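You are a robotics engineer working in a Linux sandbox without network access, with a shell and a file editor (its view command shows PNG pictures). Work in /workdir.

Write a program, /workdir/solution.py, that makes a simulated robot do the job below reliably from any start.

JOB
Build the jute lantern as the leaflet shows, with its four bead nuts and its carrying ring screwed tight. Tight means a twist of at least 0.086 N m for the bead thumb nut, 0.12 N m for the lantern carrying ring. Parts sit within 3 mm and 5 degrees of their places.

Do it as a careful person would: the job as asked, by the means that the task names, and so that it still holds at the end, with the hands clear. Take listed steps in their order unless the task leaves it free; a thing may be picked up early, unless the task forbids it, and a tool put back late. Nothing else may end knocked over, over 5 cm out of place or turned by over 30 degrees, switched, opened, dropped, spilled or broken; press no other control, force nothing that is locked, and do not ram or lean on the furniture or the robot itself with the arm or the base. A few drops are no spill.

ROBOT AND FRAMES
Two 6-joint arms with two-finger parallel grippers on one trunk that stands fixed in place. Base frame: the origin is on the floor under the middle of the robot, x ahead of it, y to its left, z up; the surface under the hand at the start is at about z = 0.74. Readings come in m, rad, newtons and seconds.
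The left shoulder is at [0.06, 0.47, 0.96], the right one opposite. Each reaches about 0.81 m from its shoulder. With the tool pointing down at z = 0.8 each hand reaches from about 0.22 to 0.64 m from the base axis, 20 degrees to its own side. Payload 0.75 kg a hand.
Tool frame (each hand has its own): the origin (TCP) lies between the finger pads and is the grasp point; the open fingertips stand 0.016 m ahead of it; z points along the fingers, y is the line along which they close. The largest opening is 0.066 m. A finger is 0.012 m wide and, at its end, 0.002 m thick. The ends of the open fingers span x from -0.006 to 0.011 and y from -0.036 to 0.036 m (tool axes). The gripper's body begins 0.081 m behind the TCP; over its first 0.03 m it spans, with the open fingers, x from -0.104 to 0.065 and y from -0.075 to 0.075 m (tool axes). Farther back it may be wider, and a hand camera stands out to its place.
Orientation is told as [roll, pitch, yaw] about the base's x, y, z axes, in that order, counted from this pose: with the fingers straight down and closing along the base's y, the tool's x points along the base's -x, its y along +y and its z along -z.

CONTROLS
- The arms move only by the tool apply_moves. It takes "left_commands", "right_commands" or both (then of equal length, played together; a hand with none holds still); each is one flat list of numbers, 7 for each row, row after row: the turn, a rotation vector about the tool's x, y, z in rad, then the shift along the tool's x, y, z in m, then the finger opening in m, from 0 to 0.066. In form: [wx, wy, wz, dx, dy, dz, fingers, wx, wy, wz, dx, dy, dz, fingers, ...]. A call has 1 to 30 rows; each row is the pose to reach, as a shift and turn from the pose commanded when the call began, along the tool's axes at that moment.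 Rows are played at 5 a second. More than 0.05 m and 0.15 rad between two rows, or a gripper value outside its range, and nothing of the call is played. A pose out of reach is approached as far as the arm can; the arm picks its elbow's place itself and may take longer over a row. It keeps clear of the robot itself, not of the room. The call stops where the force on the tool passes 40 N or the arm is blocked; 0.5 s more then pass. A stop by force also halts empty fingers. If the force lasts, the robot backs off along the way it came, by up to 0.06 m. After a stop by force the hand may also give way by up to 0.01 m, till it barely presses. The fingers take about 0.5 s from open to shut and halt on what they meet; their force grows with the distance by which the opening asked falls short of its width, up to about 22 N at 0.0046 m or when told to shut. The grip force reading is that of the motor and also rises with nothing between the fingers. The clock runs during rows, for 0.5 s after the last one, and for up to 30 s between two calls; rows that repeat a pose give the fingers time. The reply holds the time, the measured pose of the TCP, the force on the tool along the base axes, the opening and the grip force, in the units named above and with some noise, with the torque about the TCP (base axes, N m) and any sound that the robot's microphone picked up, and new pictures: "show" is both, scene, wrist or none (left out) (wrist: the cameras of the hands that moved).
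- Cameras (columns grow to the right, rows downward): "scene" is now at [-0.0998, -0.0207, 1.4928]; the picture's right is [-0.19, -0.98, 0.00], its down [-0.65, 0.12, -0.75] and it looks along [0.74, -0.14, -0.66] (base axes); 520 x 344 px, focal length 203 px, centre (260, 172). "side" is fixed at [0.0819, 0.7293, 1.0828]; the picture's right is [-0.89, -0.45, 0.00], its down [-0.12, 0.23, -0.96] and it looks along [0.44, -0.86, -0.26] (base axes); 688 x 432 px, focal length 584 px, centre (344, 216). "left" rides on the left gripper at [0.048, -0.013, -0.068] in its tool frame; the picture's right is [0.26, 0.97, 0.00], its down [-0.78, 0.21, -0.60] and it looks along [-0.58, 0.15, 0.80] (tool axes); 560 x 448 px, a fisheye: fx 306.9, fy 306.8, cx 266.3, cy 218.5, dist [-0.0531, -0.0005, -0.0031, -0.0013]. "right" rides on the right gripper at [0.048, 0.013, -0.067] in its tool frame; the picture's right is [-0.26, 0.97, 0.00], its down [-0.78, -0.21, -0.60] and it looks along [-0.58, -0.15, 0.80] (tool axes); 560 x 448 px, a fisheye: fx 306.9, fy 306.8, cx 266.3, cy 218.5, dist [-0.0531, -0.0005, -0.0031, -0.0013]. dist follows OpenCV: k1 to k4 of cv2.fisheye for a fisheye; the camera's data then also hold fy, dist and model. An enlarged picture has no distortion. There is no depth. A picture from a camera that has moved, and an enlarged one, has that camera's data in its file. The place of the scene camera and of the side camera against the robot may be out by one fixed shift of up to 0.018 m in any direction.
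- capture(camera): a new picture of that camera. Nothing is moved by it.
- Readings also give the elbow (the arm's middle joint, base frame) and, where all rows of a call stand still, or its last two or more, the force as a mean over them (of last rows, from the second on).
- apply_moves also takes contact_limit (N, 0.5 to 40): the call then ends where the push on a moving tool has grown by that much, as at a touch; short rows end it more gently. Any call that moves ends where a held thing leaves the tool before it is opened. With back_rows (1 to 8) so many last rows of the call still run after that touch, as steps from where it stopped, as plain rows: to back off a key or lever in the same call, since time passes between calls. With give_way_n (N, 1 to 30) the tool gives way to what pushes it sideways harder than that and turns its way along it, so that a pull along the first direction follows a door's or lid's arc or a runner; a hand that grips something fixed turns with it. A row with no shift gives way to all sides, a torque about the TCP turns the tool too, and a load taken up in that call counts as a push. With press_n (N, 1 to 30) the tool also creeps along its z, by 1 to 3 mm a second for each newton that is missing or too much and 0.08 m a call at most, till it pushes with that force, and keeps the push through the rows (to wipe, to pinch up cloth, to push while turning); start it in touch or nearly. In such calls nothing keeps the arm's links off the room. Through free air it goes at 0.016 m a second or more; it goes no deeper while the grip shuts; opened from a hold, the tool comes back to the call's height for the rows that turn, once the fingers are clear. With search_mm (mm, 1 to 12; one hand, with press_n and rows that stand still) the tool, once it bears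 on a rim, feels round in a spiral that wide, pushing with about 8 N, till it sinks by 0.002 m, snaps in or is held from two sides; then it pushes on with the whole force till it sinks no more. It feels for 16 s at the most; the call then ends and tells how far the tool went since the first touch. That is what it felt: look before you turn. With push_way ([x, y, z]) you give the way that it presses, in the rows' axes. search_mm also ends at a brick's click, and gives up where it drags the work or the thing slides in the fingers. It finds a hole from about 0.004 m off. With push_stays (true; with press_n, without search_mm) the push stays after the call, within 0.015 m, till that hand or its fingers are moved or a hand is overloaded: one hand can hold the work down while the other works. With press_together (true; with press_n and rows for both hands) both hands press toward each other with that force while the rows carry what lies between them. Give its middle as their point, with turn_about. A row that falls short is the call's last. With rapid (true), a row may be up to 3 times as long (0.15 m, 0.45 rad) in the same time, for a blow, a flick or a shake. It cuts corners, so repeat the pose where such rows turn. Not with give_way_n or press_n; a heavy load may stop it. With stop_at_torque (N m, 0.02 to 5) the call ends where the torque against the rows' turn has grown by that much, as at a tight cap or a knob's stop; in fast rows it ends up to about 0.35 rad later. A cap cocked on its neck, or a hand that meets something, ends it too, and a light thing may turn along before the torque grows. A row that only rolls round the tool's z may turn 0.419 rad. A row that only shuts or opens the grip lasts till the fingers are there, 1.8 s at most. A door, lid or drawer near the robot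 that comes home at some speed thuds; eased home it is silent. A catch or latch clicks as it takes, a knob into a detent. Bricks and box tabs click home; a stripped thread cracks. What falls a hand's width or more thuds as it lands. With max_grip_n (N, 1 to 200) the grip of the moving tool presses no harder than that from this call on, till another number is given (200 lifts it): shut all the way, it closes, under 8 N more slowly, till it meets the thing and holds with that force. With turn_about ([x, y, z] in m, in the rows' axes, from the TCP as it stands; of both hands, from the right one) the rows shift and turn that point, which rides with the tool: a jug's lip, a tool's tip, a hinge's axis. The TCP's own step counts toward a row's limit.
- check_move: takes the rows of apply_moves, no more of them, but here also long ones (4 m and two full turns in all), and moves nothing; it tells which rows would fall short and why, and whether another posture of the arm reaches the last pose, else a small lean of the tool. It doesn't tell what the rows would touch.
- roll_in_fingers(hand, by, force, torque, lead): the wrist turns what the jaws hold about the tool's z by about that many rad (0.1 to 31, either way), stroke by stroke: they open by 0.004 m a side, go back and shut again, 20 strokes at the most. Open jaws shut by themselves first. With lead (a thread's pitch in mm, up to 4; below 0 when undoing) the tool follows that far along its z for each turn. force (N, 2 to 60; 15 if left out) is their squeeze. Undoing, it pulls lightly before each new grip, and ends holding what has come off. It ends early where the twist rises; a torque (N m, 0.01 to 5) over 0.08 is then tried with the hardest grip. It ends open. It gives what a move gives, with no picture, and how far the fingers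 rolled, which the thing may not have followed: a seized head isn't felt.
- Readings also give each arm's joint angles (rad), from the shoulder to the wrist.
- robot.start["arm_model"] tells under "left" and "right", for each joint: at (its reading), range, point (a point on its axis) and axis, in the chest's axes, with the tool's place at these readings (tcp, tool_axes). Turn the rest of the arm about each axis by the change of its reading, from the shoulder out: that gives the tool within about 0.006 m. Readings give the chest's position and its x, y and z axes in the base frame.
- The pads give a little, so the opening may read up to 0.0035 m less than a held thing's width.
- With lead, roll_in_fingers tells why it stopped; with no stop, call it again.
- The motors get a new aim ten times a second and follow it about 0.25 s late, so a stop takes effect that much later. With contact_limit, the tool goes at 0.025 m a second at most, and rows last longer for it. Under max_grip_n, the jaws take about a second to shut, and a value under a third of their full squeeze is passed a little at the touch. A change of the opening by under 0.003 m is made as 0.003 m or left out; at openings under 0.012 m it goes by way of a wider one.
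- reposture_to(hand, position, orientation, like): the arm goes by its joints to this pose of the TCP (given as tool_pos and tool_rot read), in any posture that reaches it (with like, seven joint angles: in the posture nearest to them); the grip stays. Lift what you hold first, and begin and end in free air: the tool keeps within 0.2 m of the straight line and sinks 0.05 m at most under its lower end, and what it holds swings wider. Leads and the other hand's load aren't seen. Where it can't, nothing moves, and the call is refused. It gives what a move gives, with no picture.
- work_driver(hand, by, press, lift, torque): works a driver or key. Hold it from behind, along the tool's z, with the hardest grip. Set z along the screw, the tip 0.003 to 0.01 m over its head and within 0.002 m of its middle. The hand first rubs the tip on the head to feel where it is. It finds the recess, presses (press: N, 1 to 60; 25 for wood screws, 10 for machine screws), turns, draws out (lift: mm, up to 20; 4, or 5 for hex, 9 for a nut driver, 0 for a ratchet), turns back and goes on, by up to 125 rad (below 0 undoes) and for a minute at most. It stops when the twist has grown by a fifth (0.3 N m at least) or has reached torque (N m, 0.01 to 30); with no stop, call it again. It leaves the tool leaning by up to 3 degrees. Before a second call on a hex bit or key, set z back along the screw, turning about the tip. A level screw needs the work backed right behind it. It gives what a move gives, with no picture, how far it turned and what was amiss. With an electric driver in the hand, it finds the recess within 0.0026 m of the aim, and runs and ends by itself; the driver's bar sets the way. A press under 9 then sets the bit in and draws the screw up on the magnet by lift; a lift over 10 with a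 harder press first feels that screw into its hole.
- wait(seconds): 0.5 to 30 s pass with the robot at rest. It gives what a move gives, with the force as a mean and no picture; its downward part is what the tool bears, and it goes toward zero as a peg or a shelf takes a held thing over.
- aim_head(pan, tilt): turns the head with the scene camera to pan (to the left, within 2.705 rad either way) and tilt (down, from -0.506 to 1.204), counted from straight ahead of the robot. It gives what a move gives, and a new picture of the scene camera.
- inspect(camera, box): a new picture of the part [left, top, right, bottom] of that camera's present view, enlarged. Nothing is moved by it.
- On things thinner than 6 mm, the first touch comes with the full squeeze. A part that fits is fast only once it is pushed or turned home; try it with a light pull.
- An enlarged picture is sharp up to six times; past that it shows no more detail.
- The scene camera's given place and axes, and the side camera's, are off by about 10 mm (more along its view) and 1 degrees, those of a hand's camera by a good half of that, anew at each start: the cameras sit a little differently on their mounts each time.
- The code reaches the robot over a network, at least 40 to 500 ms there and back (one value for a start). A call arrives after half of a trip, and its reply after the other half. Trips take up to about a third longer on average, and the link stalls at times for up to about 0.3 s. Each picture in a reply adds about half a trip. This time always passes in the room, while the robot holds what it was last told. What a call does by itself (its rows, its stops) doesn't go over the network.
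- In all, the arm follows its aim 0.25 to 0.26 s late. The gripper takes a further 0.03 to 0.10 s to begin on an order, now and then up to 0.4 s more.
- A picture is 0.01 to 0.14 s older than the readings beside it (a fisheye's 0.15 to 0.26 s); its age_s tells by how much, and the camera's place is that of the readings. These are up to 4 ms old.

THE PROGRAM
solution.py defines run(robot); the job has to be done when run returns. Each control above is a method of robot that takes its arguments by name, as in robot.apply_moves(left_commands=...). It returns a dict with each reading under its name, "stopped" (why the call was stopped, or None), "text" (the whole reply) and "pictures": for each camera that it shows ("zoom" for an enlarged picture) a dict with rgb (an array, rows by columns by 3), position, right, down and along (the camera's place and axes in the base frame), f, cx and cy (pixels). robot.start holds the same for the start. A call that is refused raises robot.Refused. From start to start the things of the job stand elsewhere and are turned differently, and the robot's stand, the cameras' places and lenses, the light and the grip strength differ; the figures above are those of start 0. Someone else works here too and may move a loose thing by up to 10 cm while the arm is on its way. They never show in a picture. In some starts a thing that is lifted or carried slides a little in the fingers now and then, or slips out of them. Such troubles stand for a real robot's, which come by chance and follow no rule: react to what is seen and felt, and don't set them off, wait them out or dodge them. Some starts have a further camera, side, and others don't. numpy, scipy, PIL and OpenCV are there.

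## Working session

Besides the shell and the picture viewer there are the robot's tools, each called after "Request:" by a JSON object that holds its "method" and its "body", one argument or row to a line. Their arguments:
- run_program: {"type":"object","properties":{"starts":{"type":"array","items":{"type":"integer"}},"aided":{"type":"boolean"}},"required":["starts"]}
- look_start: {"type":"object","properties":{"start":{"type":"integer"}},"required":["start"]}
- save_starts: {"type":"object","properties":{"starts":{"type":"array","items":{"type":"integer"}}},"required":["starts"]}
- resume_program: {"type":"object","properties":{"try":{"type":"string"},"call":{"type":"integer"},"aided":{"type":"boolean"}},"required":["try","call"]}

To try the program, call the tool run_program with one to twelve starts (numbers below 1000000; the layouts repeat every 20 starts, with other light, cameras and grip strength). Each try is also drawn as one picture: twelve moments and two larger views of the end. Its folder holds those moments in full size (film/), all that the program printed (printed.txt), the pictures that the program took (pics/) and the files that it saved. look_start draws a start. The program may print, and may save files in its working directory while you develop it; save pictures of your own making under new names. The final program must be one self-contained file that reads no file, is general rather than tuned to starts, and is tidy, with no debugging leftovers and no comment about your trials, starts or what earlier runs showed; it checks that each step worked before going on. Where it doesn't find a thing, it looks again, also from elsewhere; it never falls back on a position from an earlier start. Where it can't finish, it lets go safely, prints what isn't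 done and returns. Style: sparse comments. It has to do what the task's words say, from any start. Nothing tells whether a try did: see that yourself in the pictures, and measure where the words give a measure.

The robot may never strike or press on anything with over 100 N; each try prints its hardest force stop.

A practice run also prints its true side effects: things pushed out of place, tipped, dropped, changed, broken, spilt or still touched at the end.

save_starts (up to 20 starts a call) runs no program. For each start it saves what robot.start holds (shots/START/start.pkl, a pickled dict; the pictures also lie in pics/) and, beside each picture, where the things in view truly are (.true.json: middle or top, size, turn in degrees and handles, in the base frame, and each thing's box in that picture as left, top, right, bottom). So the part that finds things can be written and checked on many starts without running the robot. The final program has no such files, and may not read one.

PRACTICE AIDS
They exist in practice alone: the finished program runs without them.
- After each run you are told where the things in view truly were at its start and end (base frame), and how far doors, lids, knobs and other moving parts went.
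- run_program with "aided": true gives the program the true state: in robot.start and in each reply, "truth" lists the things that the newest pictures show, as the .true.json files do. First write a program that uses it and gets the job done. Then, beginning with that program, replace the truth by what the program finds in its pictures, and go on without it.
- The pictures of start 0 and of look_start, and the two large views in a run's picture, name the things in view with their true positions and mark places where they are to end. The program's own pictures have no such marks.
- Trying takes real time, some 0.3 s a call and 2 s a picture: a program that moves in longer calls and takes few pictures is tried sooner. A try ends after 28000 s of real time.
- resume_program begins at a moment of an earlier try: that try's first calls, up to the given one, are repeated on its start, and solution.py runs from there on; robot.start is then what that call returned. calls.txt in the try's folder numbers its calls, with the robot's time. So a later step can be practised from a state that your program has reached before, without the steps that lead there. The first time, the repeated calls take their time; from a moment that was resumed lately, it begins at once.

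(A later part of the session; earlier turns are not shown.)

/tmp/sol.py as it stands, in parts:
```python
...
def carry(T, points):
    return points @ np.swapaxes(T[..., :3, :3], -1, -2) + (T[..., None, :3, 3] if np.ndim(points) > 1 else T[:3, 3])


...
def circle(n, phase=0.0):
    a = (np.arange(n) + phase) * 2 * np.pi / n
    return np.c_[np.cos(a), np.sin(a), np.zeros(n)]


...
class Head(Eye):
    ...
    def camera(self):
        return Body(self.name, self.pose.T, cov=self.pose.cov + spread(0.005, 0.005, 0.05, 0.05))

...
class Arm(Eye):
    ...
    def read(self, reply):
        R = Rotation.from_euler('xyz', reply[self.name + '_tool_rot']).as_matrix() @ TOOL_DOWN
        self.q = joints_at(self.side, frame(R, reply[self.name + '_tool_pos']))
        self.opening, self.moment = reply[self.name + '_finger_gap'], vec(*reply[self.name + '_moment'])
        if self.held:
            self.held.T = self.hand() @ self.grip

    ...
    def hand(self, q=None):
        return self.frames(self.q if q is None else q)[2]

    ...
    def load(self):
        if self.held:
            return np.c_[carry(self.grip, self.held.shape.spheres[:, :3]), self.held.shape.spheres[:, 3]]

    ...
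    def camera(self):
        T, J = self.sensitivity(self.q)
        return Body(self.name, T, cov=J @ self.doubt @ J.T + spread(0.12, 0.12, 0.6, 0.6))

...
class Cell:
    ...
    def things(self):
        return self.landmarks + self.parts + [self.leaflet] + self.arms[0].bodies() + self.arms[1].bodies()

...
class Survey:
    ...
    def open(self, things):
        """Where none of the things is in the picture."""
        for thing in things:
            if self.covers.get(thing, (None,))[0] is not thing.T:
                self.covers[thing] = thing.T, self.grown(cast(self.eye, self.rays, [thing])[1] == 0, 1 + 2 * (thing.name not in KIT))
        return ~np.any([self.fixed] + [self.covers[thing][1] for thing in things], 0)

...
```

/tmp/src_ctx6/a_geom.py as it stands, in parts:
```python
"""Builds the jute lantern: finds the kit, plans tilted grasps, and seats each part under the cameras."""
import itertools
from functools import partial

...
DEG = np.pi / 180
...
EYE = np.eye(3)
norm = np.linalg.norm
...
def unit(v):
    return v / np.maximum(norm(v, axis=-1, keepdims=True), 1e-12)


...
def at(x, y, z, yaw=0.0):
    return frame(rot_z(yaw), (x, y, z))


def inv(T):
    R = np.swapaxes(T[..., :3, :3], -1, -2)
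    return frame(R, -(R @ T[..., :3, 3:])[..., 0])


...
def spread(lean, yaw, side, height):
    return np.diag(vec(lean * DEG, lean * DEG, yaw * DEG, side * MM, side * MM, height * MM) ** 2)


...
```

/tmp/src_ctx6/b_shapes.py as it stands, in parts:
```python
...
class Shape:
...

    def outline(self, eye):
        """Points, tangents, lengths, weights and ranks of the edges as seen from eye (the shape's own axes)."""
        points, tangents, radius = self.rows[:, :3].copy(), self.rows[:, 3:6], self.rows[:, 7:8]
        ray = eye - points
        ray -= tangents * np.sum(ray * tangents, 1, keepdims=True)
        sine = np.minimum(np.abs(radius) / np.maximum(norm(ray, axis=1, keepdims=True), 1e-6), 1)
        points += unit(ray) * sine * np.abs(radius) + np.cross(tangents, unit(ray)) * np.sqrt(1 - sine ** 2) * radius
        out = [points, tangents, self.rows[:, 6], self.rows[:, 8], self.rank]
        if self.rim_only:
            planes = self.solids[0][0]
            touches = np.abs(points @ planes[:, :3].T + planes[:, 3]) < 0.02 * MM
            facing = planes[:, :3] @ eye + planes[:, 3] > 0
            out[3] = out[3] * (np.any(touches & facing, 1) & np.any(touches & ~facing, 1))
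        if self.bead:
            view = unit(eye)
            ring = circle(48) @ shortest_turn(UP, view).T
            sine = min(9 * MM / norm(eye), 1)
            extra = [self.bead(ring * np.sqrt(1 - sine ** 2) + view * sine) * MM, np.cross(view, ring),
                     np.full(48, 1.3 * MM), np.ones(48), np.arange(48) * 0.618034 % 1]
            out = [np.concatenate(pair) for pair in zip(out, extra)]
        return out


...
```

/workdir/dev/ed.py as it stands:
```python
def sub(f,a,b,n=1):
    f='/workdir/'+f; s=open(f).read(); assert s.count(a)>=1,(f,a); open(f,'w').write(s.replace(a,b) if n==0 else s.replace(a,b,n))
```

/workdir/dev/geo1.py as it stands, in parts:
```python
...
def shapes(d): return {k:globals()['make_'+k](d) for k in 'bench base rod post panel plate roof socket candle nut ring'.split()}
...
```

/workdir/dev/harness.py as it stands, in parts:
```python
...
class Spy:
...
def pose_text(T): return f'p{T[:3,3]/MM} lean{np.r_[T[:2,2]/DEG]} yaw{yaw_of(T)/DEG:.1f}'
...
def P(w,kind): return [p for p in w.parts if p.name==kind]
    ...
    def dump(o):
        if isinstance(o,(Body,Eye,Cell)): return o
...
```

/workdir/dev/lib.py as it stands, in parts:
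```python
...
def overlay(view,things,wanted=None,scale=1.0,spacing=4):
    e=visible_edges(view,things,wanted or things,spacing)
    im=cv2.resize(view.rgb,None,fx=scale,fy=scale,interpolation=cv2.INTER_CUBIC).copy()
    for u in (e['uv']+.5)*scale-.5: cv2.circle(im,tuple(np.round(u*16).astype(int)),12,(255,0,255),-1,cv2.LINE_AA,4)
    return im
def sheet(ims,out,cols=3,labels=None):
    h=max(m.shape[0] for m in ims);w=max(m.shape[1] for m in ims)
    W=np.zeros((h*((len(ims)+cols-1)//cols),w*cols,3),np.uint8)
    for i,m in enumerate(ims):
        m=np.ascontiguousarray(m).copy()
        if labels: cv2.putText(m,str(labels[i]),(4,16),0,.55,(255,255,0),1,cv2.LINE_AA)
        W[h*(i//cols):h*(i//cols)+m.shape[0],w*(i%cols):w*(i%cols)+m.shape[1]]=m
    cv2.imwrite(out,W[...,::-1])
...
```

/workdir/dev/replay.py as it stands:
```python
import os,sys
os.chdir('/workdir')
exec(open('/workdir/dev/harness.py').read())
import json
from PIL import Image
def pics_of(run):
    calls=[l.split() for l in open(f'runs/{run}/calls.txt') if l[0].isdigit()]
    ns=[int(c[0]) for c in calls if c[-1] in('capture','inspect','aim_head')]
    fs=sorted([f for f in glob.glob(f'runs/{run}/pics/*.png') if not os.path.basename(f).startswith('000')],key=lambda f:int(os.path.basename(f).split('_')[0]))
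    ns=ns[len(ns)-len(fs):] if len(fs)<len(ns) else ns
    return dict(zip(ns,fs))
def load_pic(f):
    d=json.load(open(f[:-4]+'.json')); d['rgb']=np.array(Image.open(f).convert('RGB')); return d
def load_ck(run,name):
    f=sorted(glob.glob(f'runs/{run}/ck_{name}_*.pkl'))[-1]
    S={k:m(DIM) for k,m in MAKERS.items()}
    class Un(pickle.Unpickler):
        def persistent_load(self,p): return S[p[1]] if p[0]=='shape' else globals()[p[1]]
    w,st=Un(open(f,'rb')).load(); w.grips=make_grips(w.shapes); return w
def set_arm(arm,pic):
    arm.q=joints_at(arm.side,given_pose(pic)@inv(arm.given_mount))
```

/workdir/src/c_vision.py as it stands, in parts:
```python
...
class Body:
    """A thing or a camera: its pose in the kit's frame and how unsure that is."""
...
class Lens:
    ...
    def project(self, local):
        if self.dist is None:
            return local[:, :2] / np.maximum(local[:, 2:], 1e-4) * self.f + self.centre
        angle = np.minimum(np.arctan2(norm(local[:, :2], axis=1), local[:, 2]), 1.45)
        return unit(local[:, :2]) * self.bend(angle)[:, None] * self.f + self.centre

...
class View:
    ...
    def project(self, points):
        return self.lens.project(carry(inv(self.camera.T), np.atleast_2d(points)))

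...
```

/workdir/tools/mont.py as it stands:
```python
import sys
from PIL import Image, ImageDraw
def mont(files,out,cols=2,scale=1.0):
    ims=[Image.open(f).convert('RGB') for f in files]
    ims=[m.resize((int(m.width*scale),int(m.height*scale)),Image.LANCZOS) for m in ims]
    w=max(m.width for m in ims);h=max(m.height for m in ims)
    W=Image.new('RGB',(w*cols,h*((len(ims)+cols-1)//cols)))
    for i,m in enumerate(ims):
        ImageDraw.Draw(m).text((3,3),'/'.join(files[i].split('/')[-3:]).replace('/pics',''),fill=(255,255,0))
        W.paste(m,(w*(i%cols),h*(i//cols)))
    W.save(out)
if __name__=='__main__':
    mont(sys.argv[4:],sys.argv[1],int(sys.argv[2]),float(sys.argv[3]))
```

```bash
cd /workdir && for r in 64 70 81; do echo == $r; awk '/STEP 16/,0' runs/017_start$r/log.txt | grep -v "look[0-9]" | cut -c1-190 | head -42; done; grep -h "PLACED roof" runs/017_*/log.txt
```

```text
== 64
[448 707s] STEP 16 ring
[457 729s] GONE ring [-159.75 -274.14   11.26] 1.00 0.97
[458 729s] FOUND ring 0.68 0.84 1.00 p[-161.11 -272.78   14.13] lean[  0.08 -56.13] yaw1.1
[458 729s] EXAMINED ring p[-161.03 -272.73   14.1 ] lean[ -0.01 -56.15] yaw0.8
[458 729s] PLAN ring 0.81 pick right
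[461 741s]     ring 0.57/228 p[-161.53 -272.87   13.92] lean[ -0.04 -56.15] yaw-179.5 d [-0.01  0.26  0.02 -0.5  -0.14 -0.18]
[466 750s] grip ring 22.80 24.00 [ 0.03  0.09 -0.3   0.37 -0.12  0.99]
[468 752s]     ring 0.66/90 p[-159.31 -273.3    50.84] lean[ -0.5  -56.45] yaw-179.7 d [-1.32  0.18 -0.41 -0.38  0.14  0.31]
[468 752s] PLAN ring 0.69 insert right
[477 773s]     ring 0.72/325 p[ -0.5   -5.36 202.34] lean[0.52 2.33] yaw15.7 d [-1.76 -0.31  0.34  0.68 -0.57 -0.79]
[477 773s]     roof 0.45/690 p[ -1.66  -2.44 119.  ] lean[0.31 0.48] yaw0.2 d [-0.4  -0.04 -0.27 -0.16  0.27  0.99]
[477 773s] insert ring h 8.31 due inf misses 0 [-1.84  0.23  0.5   0.75 -3.54] [0.12 0.1  0.19]
[488 784s]     ring 0.71/359 p[ -0.96  -2.01 195.34] lean[ 0.44 -0.4 ] yaw15.1 d [ 0.15 -0.06  0.21  0.   -0.56  0.08]
[488 784s]     roof 0.54/666 p[ -1.29  -1.6  119.42] lean[0.67 1.77] yaw0.9 d [-1.28  0.38  0.76  0.36  0.85  0.41]
[488 784s] insert ring h 0.87 due 1.20 misses 0 [ 2.16 -0.24 -0.79 -0.55 -2.73] [0.06 0.08 0.19]
[496 792s]     ring 0.18/441 p[ -0.41  -0.11 191.79] lean[ 0.68 -1.38] yaw16.4 d [ 0.89  0.18  1.26  0.17  0.07 -3.45]
[501 792s]     ring 0.22/453 p[  0.58   0.09 189.63] lean[ 4.54 -0.69] yaw19.0 d [-0.56  3.81  2.72  0.73  0.17 -2.15]
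[501 792s] PLACED ring 0.22 0.76 -4.74 4.54
[501 792s] TROUBLE Trouble('the ring does not sit in its place')
[507 815s] HUNT [110. -80.  10.] ['ring']
[512 828s] HUNT [ 30. 360.  10.] ['ring']
[518 846s] HUNT [ 130. -360.   10.] ['ring']
[525 863s] FOUND ring 0.42 0.10 0.11 p[ 310.02 -349.02    5.51] lean[-31.42 -46.41] yaw-32.6
[525 863s] HUNT [130. 320.  10.] ['ring']
[532 885s] HUNT [ 150. -160.   10.] ['ring']
[540 905s] FOUND ring 0.25 0.07 0.60 p[ 218.16 -390.27    5.49] lean[35.72 42.69] yaw139.2
[540 905s] HUNT [ 30. 140.  10.] ['ring']
[546 925s] HUNT [150. -80.  10.] ['ring']
[553 945s] HUNT [ -30. -280.   10.] ['ring']
[557 953s] GONE candle [ -55.01 -328.11   -0.29] 1.00 0.98
[558 953s] FOUND candle 0.73 0.82 1.00 p[ -56.7  -328.81   -0.87] lean[0.11 0.96] yaw-0.1
[559 953s] FOUND ring 0.27 0.12 0.34 p[ -26.26 -478.43    5.08] lean[-44.77 -34.46] yaw-52.4
[559 953s] HUNT [ 30. 240.  10.] ['ring']
[565 972s] HUNT [150.   0.  10.] ['ring']
[571 989s] HUNT [-210. -120.   10.] ['ring']
[575 997s] HUNT [-210.  120.   10.] ['ring']
[581 1016s] HUNT [-210.  320.   10.] ['ring']
[585 1024s] HUNT [ 150. -200.   10.] ['ring']
[591 1041s] TROUBLE Trouble('no ring is in sight')
[595 1050s] HUNT [110. -80.  10.] ['ring']
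[600 1063s] HUNT [ 30. 360.  10.] ['ring']
[606 1081s] HUNT [ 110. -380.   10.] ['ring']
== 70
== 81
[1009 1052s] STEP 16 ring
[1014 1066s] FOUND ring 0.40 0.66 1.00 p[-171.73 -398.     14.13] lean[54.58 14.47] yaw114.5
[1014 1066s] HUNT [110. -60.  10.] ['ring']
[1019 1079s] HUNT [110.  20.  10.] ['ring']
[1023 1085s] HUNT [ 30. 360.  10.] ['ring']
[1030 1103s] HUNT [130. 320.  10.] ['ring']
[1034 1108s] HUNT [ 110. -360.   10.] ['ring']
[1041 1128s] HUNT [-130. -380.   10.] ['ring']
[1047 1138s] FOUND ring 0.76 0.64 1.00 p[-139.   -374.51   14.19] lean[ -7.41 -51.04] yaw-7.8
[1051 1145s] GONE ring [-139.   -374.51   14.19] 0.91 0.95
[1052 1145s] FOUND ring 0.75 0.57 0.90 p[-138.82 -374.2    13.99] lean[ -7.47 -51.13] yaw-7.7
[1052 1145s] EXAMINED ring p[-139.39 -374.14   15.92] lean[ -7.23 -51.49] yaw-4.8
[1052 1145s] PLAN ring 0.86 pick right
[1055 1155s]     ring 0.65/211 p[-139.58 -373.94   15.7 ] lean[ -7.4  -51.38] yaw174.0 d [ 0.32  0.87  0.22 -0.19  0.2  -0.22]
[1061 1163s] grip ring 22.90 24.00 [-0.27 -0.33  0.18  1.99 -0.74  1.27]
[1064 1166s]     ring 0.74/174 p[-138.21 -376.06   53.01] lean[ -9.37 -50.77] yaw168.9 d [ 1.56  1.95 -1.26  0.12 -0.83  1.17]
[1064 1166s] PLAN ring 0.74 insert right
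[1073 1188s]     ring 0.76/303 p[  2.34   1.67 208.57] lean[0.21 0.13] yaw-6.3 d [-0.23 -0.31 -0.   -0.11  0.85 -0.72]
[1073 1188s]     roof 0.32/855 p[  1.98   1.51 118.34] lean[0.34 0.06] yaw7.7 d [-0.2  -0.13 -0.71  0.26  0.45  0.32]
[1073 1188s] insert ring h 15.23 due inf misses 0 [-0.06 -0.13  1.04 -0.09  0.08] [-0.04  0.02  0.22]
[1084 1196s]     ring 0.76/326 p[  2.44   2.34 199.02] lean[-0.08 -1.01] yaw-7.2 d [ 0.04 -0.18  0.13 -0.13  0.27  0.1 ]
[1084 1196s]     roof 0.34/830 p[  2.25   1.11 118.67] lean[ 0.51 -0.08] yaw8.8 d [ 0.15  0.16  1.16  0.26 -0.4   0.33]
[1084 1196s] insert ring h 5.35 due 1.20 misses 0 [ 0.92 -0.58 -1.02 -0.47  1.34] [0.08 0.01 0.16]
[1096 1205s]     ring 0.76/317 p[  3.86   1.14 200.21] lean[ 0.38 -0.82] yaw-5.3 d [ 0.02 -0.15  0.01 -0.3  -0.18  0.39]
[1096 1205s]     roof 0.33/833 p[  2.68   1.04 118.67] lean[ 0.6  -0.05] yaw8.9 d [-0.05  0.09  0.05  0.42 -0.02 -0.01]
[1096 1205s] insert ring h 6.55 due 3.49 misses 1 [ 0.77 -0.23  0.78  0.4   0.18] [ 0.1  -0.01  0.11]
[1107 1214s]     ring 0.77/319 p[  4.95   0.81 201.69] lean[ 0.36 -0.57] yaw-7.4 d [-0.11 -0.11 -0.04  0.3  -0.1   0.57]
[1107 1214s]     roof 0.34/827 p[  2.49   1.58 118.08] lean[ 0.63 -0.01] yaw9.5 d [-0.04  0.02  0.57 -0.19  0.55 -0.58]
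[1107 1214s] insert ring h 8.63 due 4.59 misses 2 [ 0.54 -0.26 -1.85  1.65 -0.75] [0.05 0.05 0.21]
[1116 1221s]     ring 0.77/322 p[  4.55   1.78 201.12] lean[ 0.26 -0.5 ] yaw-5.7 d [-0.03 -0.07  0.07  0.01  0.   -0.05]
[1116 1221s]     roof 0.34/824 p[  2.56   1.93 117.59] lean[0.51 0.2 ] yaw8.4 d [-0.22 -0.11 -1.04  0.08  0.36 -0.49]
[1116 1221s] insert ring h 8.55 due 6.63 misses 3 [ 0.7  -0.26  0.86  1.33 -0.41] [0.04 0.07 0.21]
[1124 1226s]     ring 0.77/323 p[  3.41   2.17 201.  ] lean[ 0.15 -0.76] yaw-5.6 d [ 0.03 -0.1   0.04 -0.02 -0.27 -0.24]
[1124 1226s]     roof 0.34/827 p[  2.81   2.58 117.4 ] lean[0.54 0.17] yaw7.6 d [ 0.01  0.03 -0.82  0.25  0.65 -0.19]
[1124 1226s] insert ring h 8.61 due 6.56 misses 4 [ 0.94 -0.4   1.85 -0.11 -0.64] [0.09 0.06 0.14]
[1136 1236s]     ring 0.78/316 p[  5.92   2.54 201.17] lean[-0.03 -0.31] yaw-8.5 d [ 0.03 -0.12  0.06  0.    0.21 -0.16]
[1136 1236s]     roof 0.35/834 p[  3.07   2.43 117.6 ] lean[0.6  0.08] yaw8.0 d [ 0.1   0.06  0.38  0.25 -0.15  0.21]
[1136 1236s] insert ring h 8.59 due 6.72 misses 5 [ 0.38 -0.63 -1.5   2.06  0.02] [-0.07 -0.06 -0.12]
[1145 1242s]     ring 0.77/317 p[  3.8    5.1  201.49] lean[ 0.46 -0.78] yaw-7.4 d [-0.02 -0.05 -0.03  0.03  0.01  0.32]
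[1145 1242s]     roof 0.36/824 p[  3.27   2.52 117.59] lean[0.64 0.13] yaw8.2 d [-0.06  0.04  0.2   0.2   0.1  -0.01]
[1145 1242s] insert ring h 8.91 due 6.61 misses 6 [ 0.91 -0.17 -0.62 -0.31  2.41] [0.04 0.05 0.22]
[1157 1252s]     ring 0.78/319 p[  4.69   2.94 201.77] lean[ 0.27 -0.52] yaw-5.7 d [ 0.05 -0.11 -0.1   0.22 -0.11 -0.19]
[448 707s] PLACED roof 0.81 1.94 1.52 4.77
[1009 1052s] PLACED roof 0.33 0.24 2.08 4.31
```

```bash
cd /workdir && grep -n "look8[4-9]\|look9[0]" runs/017_start64/log.txt | cut -c1-60; python3 - <<'EOF'
import os
os.chdir('/workdir')
exec(open('/workdir/dev/replay.py').read())
F=pics_of('017_start64'); print({k:os.path.basename(F[k]) for k in F if 470<k<506})
EOF
```

```text
263:[488 784s] look84 q=0.74 r[ 0.02 -0.04 -0.01  0.1  -0.07
267:[496 792s] look85 q=0.66 r[-0.01  0.01  0.02 -0.09  0.03
269:[501 792s] look86 q=0.66 r[ 0.   -0.01  0.04 -0.18  0.18
273:[502 792s] look87 q=0.74 s[-0.    0.   -0.   -0.02  0.  
274:[507 815s] look88 q=0.68 s[-0.01 -0.   -0.   -0.02  0.1 
276:[512 828s] look89 q=0.72 r[ 0.05  0.06 -0.   -0.06 -0.04
278:[518 846s] look90 q=0.72 l[-0.02  0.09 -0.04 -0.44  0.33
{473: '521_right.png', 474: '522_zoom.png', 475: '523_left.png', 476: '524_zoom.png', 477: '525_zoom.png', 484: '533_right.png', 485: '534_zoom.png', 486: '535_left.png', 487: '536_zoom.png', 488: '537_zoom.png', 492: '541_right.png', 493: '542_zoom.png', 494: '543_left.png', 495: '544_zoom.png', 496: '545_zoom.png', 497: '546_right.png', 498: '547_zoom.png', 499: '548_left.png', 500: '549_zoom.png', 501: '550_zoom.png', 502: '551_zoom.png'}
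```

```bash
cd /workdir/runs/017_start64/pics && python3 /workdir/tools/mont.py /tmp/m.png 3 1 534_zoom.png 536_zoom.png 537_zoom.png 542_zoom.png 544_zoom.png 545_zoom.png
```

```text
(no output)
```

View /tmp/m.png

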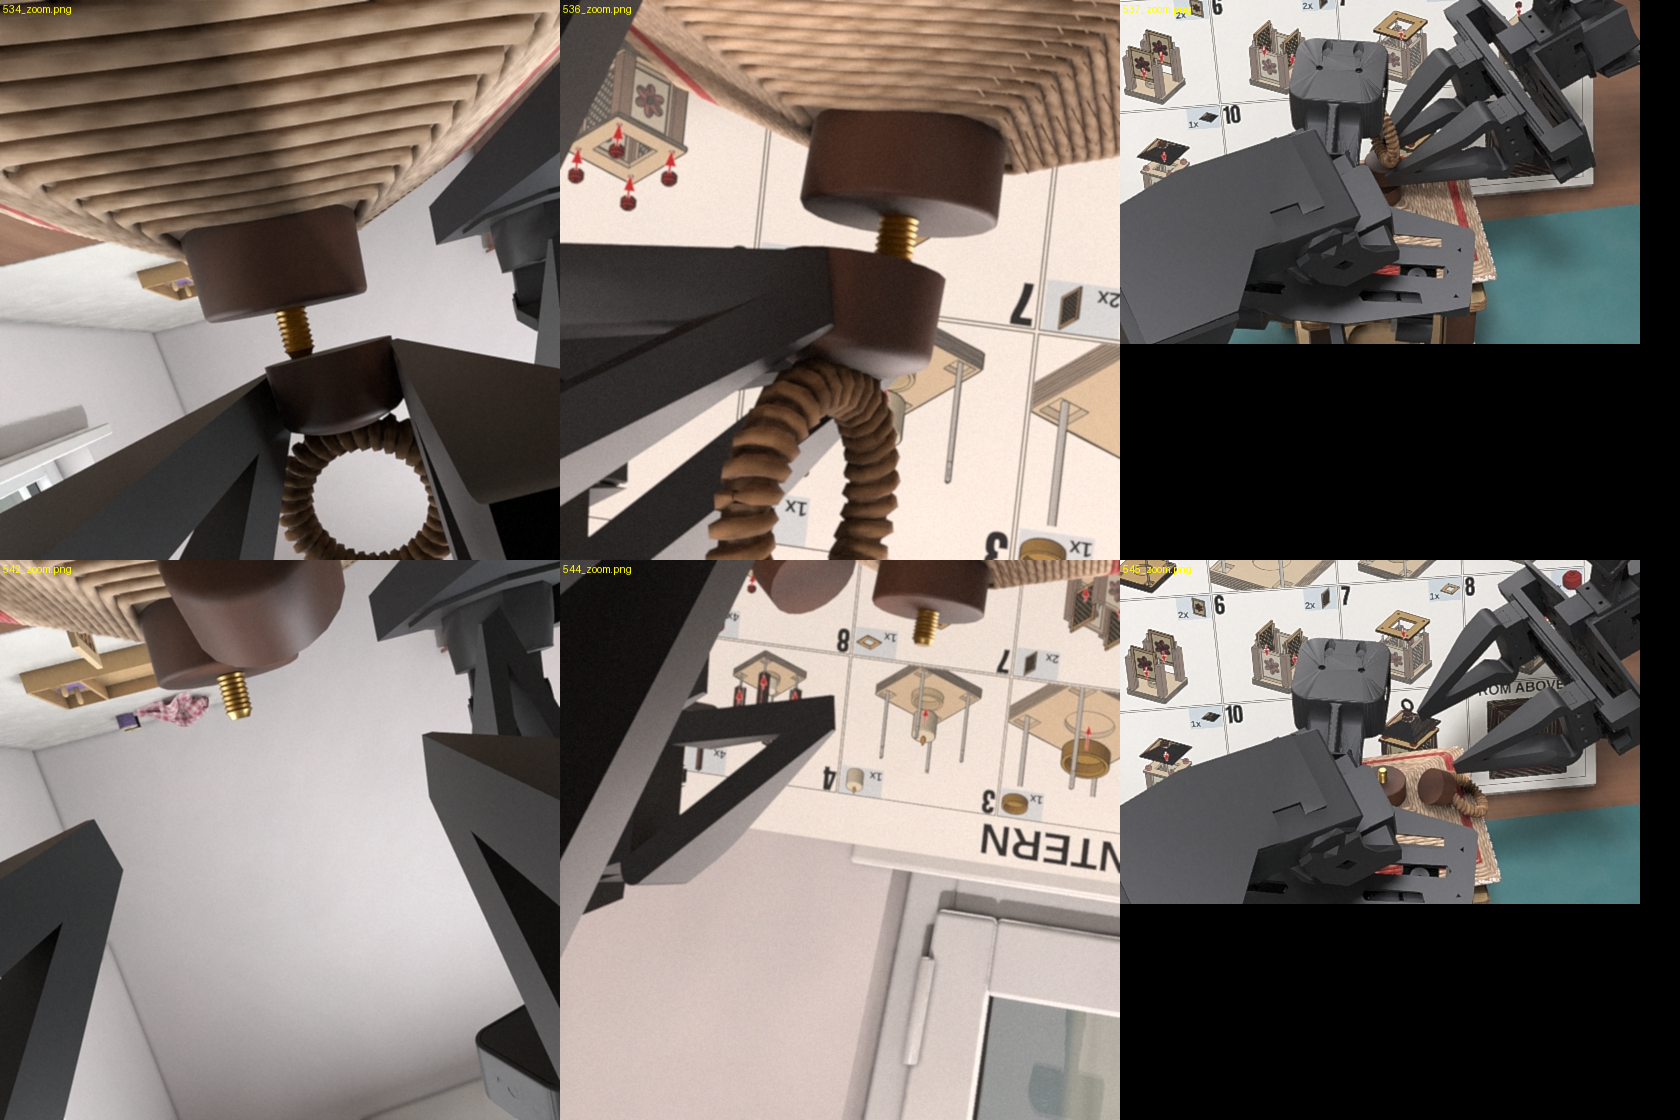

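```bash
cd /workdir && cat dev/ed.py && python3 - <<'EOF'
exec(open('/workdir/dev/ed.py').read())
sub('src/a_geom.py','import itertools\n','import copy\nimport itertools\n')
sub('src/b_shapes.py','''    def outline(self, eye):''','''    def squashed(self, way, factor):
        """A copy that is pressed together along this way."""
        A, shape = EYE + (factor - 1) * np.outer(way, way), copy.copy(self)
        shape.rows, shape.solids = np.c_[self.rows[:, :3] @ A, unit(self.rows[:, 3:6] @ A), self.rows[:, 6:]], []
        for planes, paints, middle, radius, hard, corners in self.solids:
            planes = np.c_[planes[:, :3] @ np.linalg.inv(A), planes[:, 3]]
            shape.solids.append((planes / norm(planes[:, :3], axis=1, keepdims=True), paints, middle @ A, radius, hard, corners @ A))
        return shape

    def outline(self, eye):''')
EOF
cat > /tmp/r3.py <<'EOF'
exec(open('/workdir/dev/replay.py').read())
run='017_start64'; F=pics_of(run); w=load_ck(run,'11'); a,b=w.arms
roof=P(w,'roof')[0]; S=w.shapes['roof']
pic=load_pic(F[401]); set_arm(a,pic); a.opening=.0212
T0=at(.03116,-.16419,.0364,10.3*DEG)
way=T0[:3,:3].T@a.hand()[:3,1]
for f in (.68,.70,.72,.74,.76,.78):
    roof.shape=S.squashed(way,f); roof.T=T0; roof.cov=spread(2,2,2,2)
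    c=Body('c',a.camera().T,cov=spread(.05,.05,.2,.2)); v=View(pic,c)
    print(f,fit([v],w.things(),[c,roof],[roof],starts=48,rounds=6)[roof],pose_text(roof.T))
roof.shape=S.squashed(way,.72); roof.T=T0; roof.cov=spread(2,2,2,2); fit([v],w.things(),[c,roof],[roof],starts=48,rounds=6)
G=inv(a.hand())@roof.T
ps=[load_pic(F[k]) for k in (405,406,407,408)]; set_arm(a,ps[0]); set_arm(b,ps[1]); roof.T=a.hand()@G; roof.cov=spread(2,2,2,2)
cams=[a.camera(),b.camera(),w.head.camera()]; vs=[View(p,c) for p,c in zip(ps,[cams[0],cams[1],cams[1],cams[2]])]
print(fit(vs,w.things(),cams+[roof],w.landmarks+w.built+[roof],starts=24)[roof],pose_text(roof.T))
sheet([overlay(v,w.things(),[roof],scale=1.5,spacing=9) for v in (vs[0],vs[2],vs[3])],'/tmp/m.png',2)
pickle.dump((vs[2].camera.T,roof.T,way),open('/tmp/x.pkl','wb'))
EOF
python3 /tmp/r3.py
```

```text
def sub(f,a,b,n=1):
    f='/workdir/'+f; s=open(f).read(); assert s.count(a)>=1,(f,a); open(f,'w').write(s.replace(a,b) if n==0 else s.replace(a,b,n))
0.68 (0.6555845141410828, 314) p[  28.34 -168.08   39.9 ] lean[0.65 3.11] yaw9.1
0.7 (0.6869128942489624, 316) p[  29.1  -167.34   38.41] lean[0.63 2.59] yaw9.5
0.72 (0.6948264837265015, 314) p[  29.76 -166.59   37.02] lean[0.74 2.12] yaw9.6
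0.74 (0.6912179589271545, 311) p[  31.2  -165.69   35.77] lean[0.01 1.89] yaw10.8
0.76 (0.6610025763511658, 303) p[  31.96 -164.99   34.5 ] lean[0.12 1.44] yaw11.0
0.78 (0.6471185088157654, 299) p[  31.31 -163.77   34.77] lean[0.87 0.1 ] yaw11.8
(0.6999953389167786, 896) p[ -2.87  -3.21 138.56] lean[2.18 0.06] yaw-1.7
```

View /tmp/m.png

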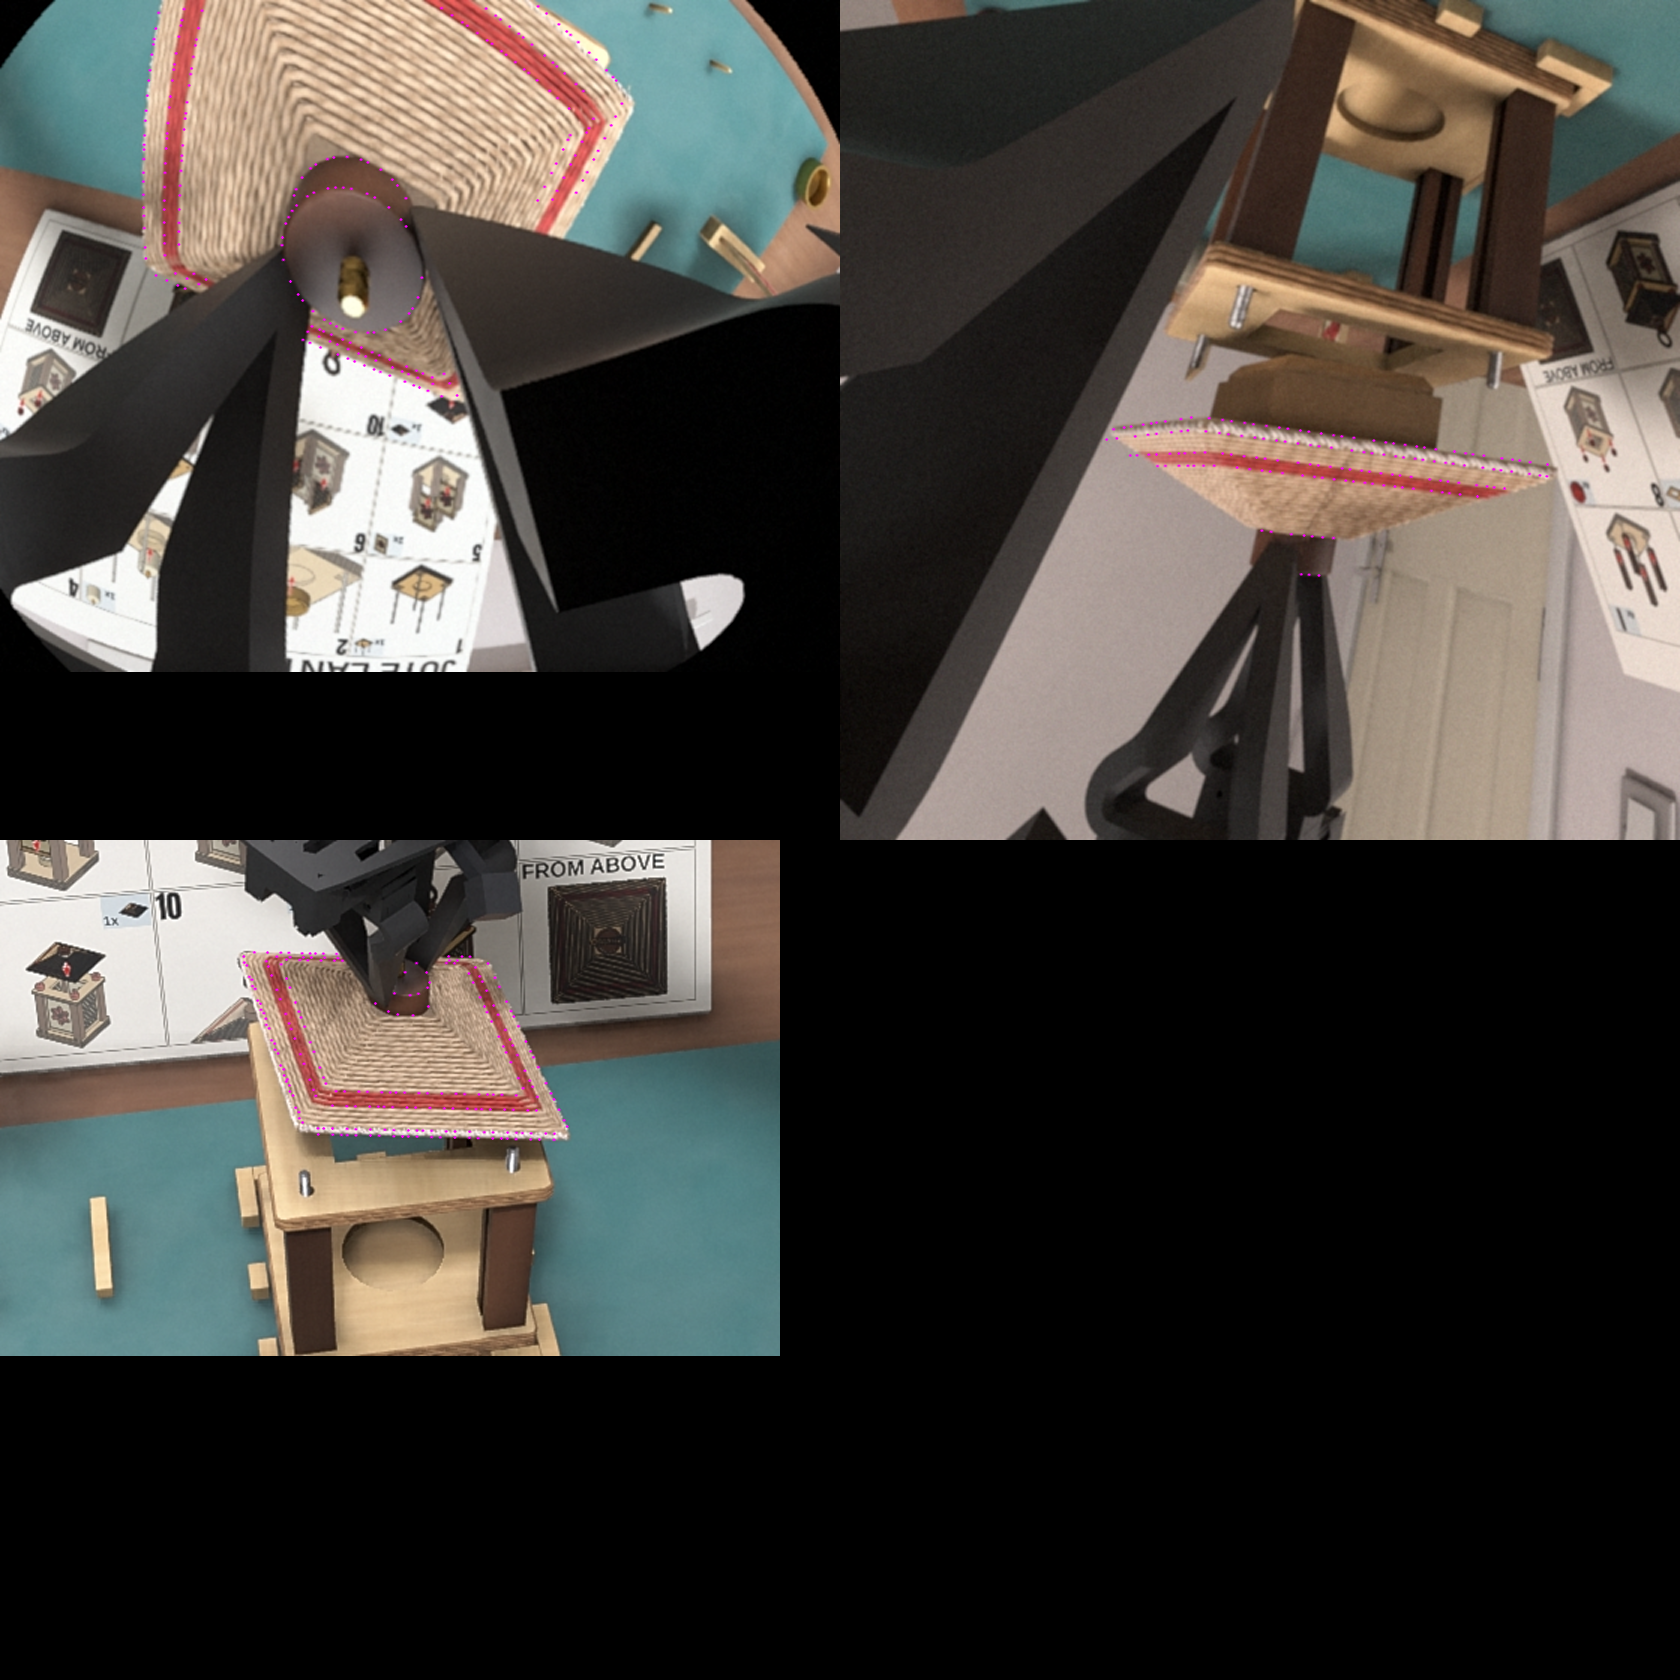

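```bash
cd /workdir && cat > /tmp/r4.py <<'EOF'
exec(open('/workdir/dev/replay.py').read())
from scipy.optimize import least_squares
camT,T,way=pickle.load(open('/tmp/x.pkl','rb')); F=pics_of('017_start64')
v=View(load_pic(F[407]),Body('c',camT)); A=EYE+(.73-1)*np.outer(way,way)
x0,y0,k=225,215,8
im=cv2.resize(v.rgb[y0:y0+100,x0:x0+200],None,fx=k,fy=k,interpolation=cv2.INTER_CUBIC).copy()
im=np.clip(im*1.8,0,255).astype(np.uint8)
for h,z,col in((35,8,(255,0,0)),(31.3,8,(0,255,0)),(31.3,4,(0,255,255)),(27,0,(0,0,255))):
    for i,j in CORNERS:
        u=(v.project(carry(T,vec(i*h,j*h,z)*MM@A))[0]+.5-[x0,y0])*k
        cv2.circle(im,tuple(u.astype(int)),4,col,-1)
cv2.imwrite('/tmp/m.png',im[...,::-1])
EOF
python3 /tmp/r4.py
```

```text
(no output)
```

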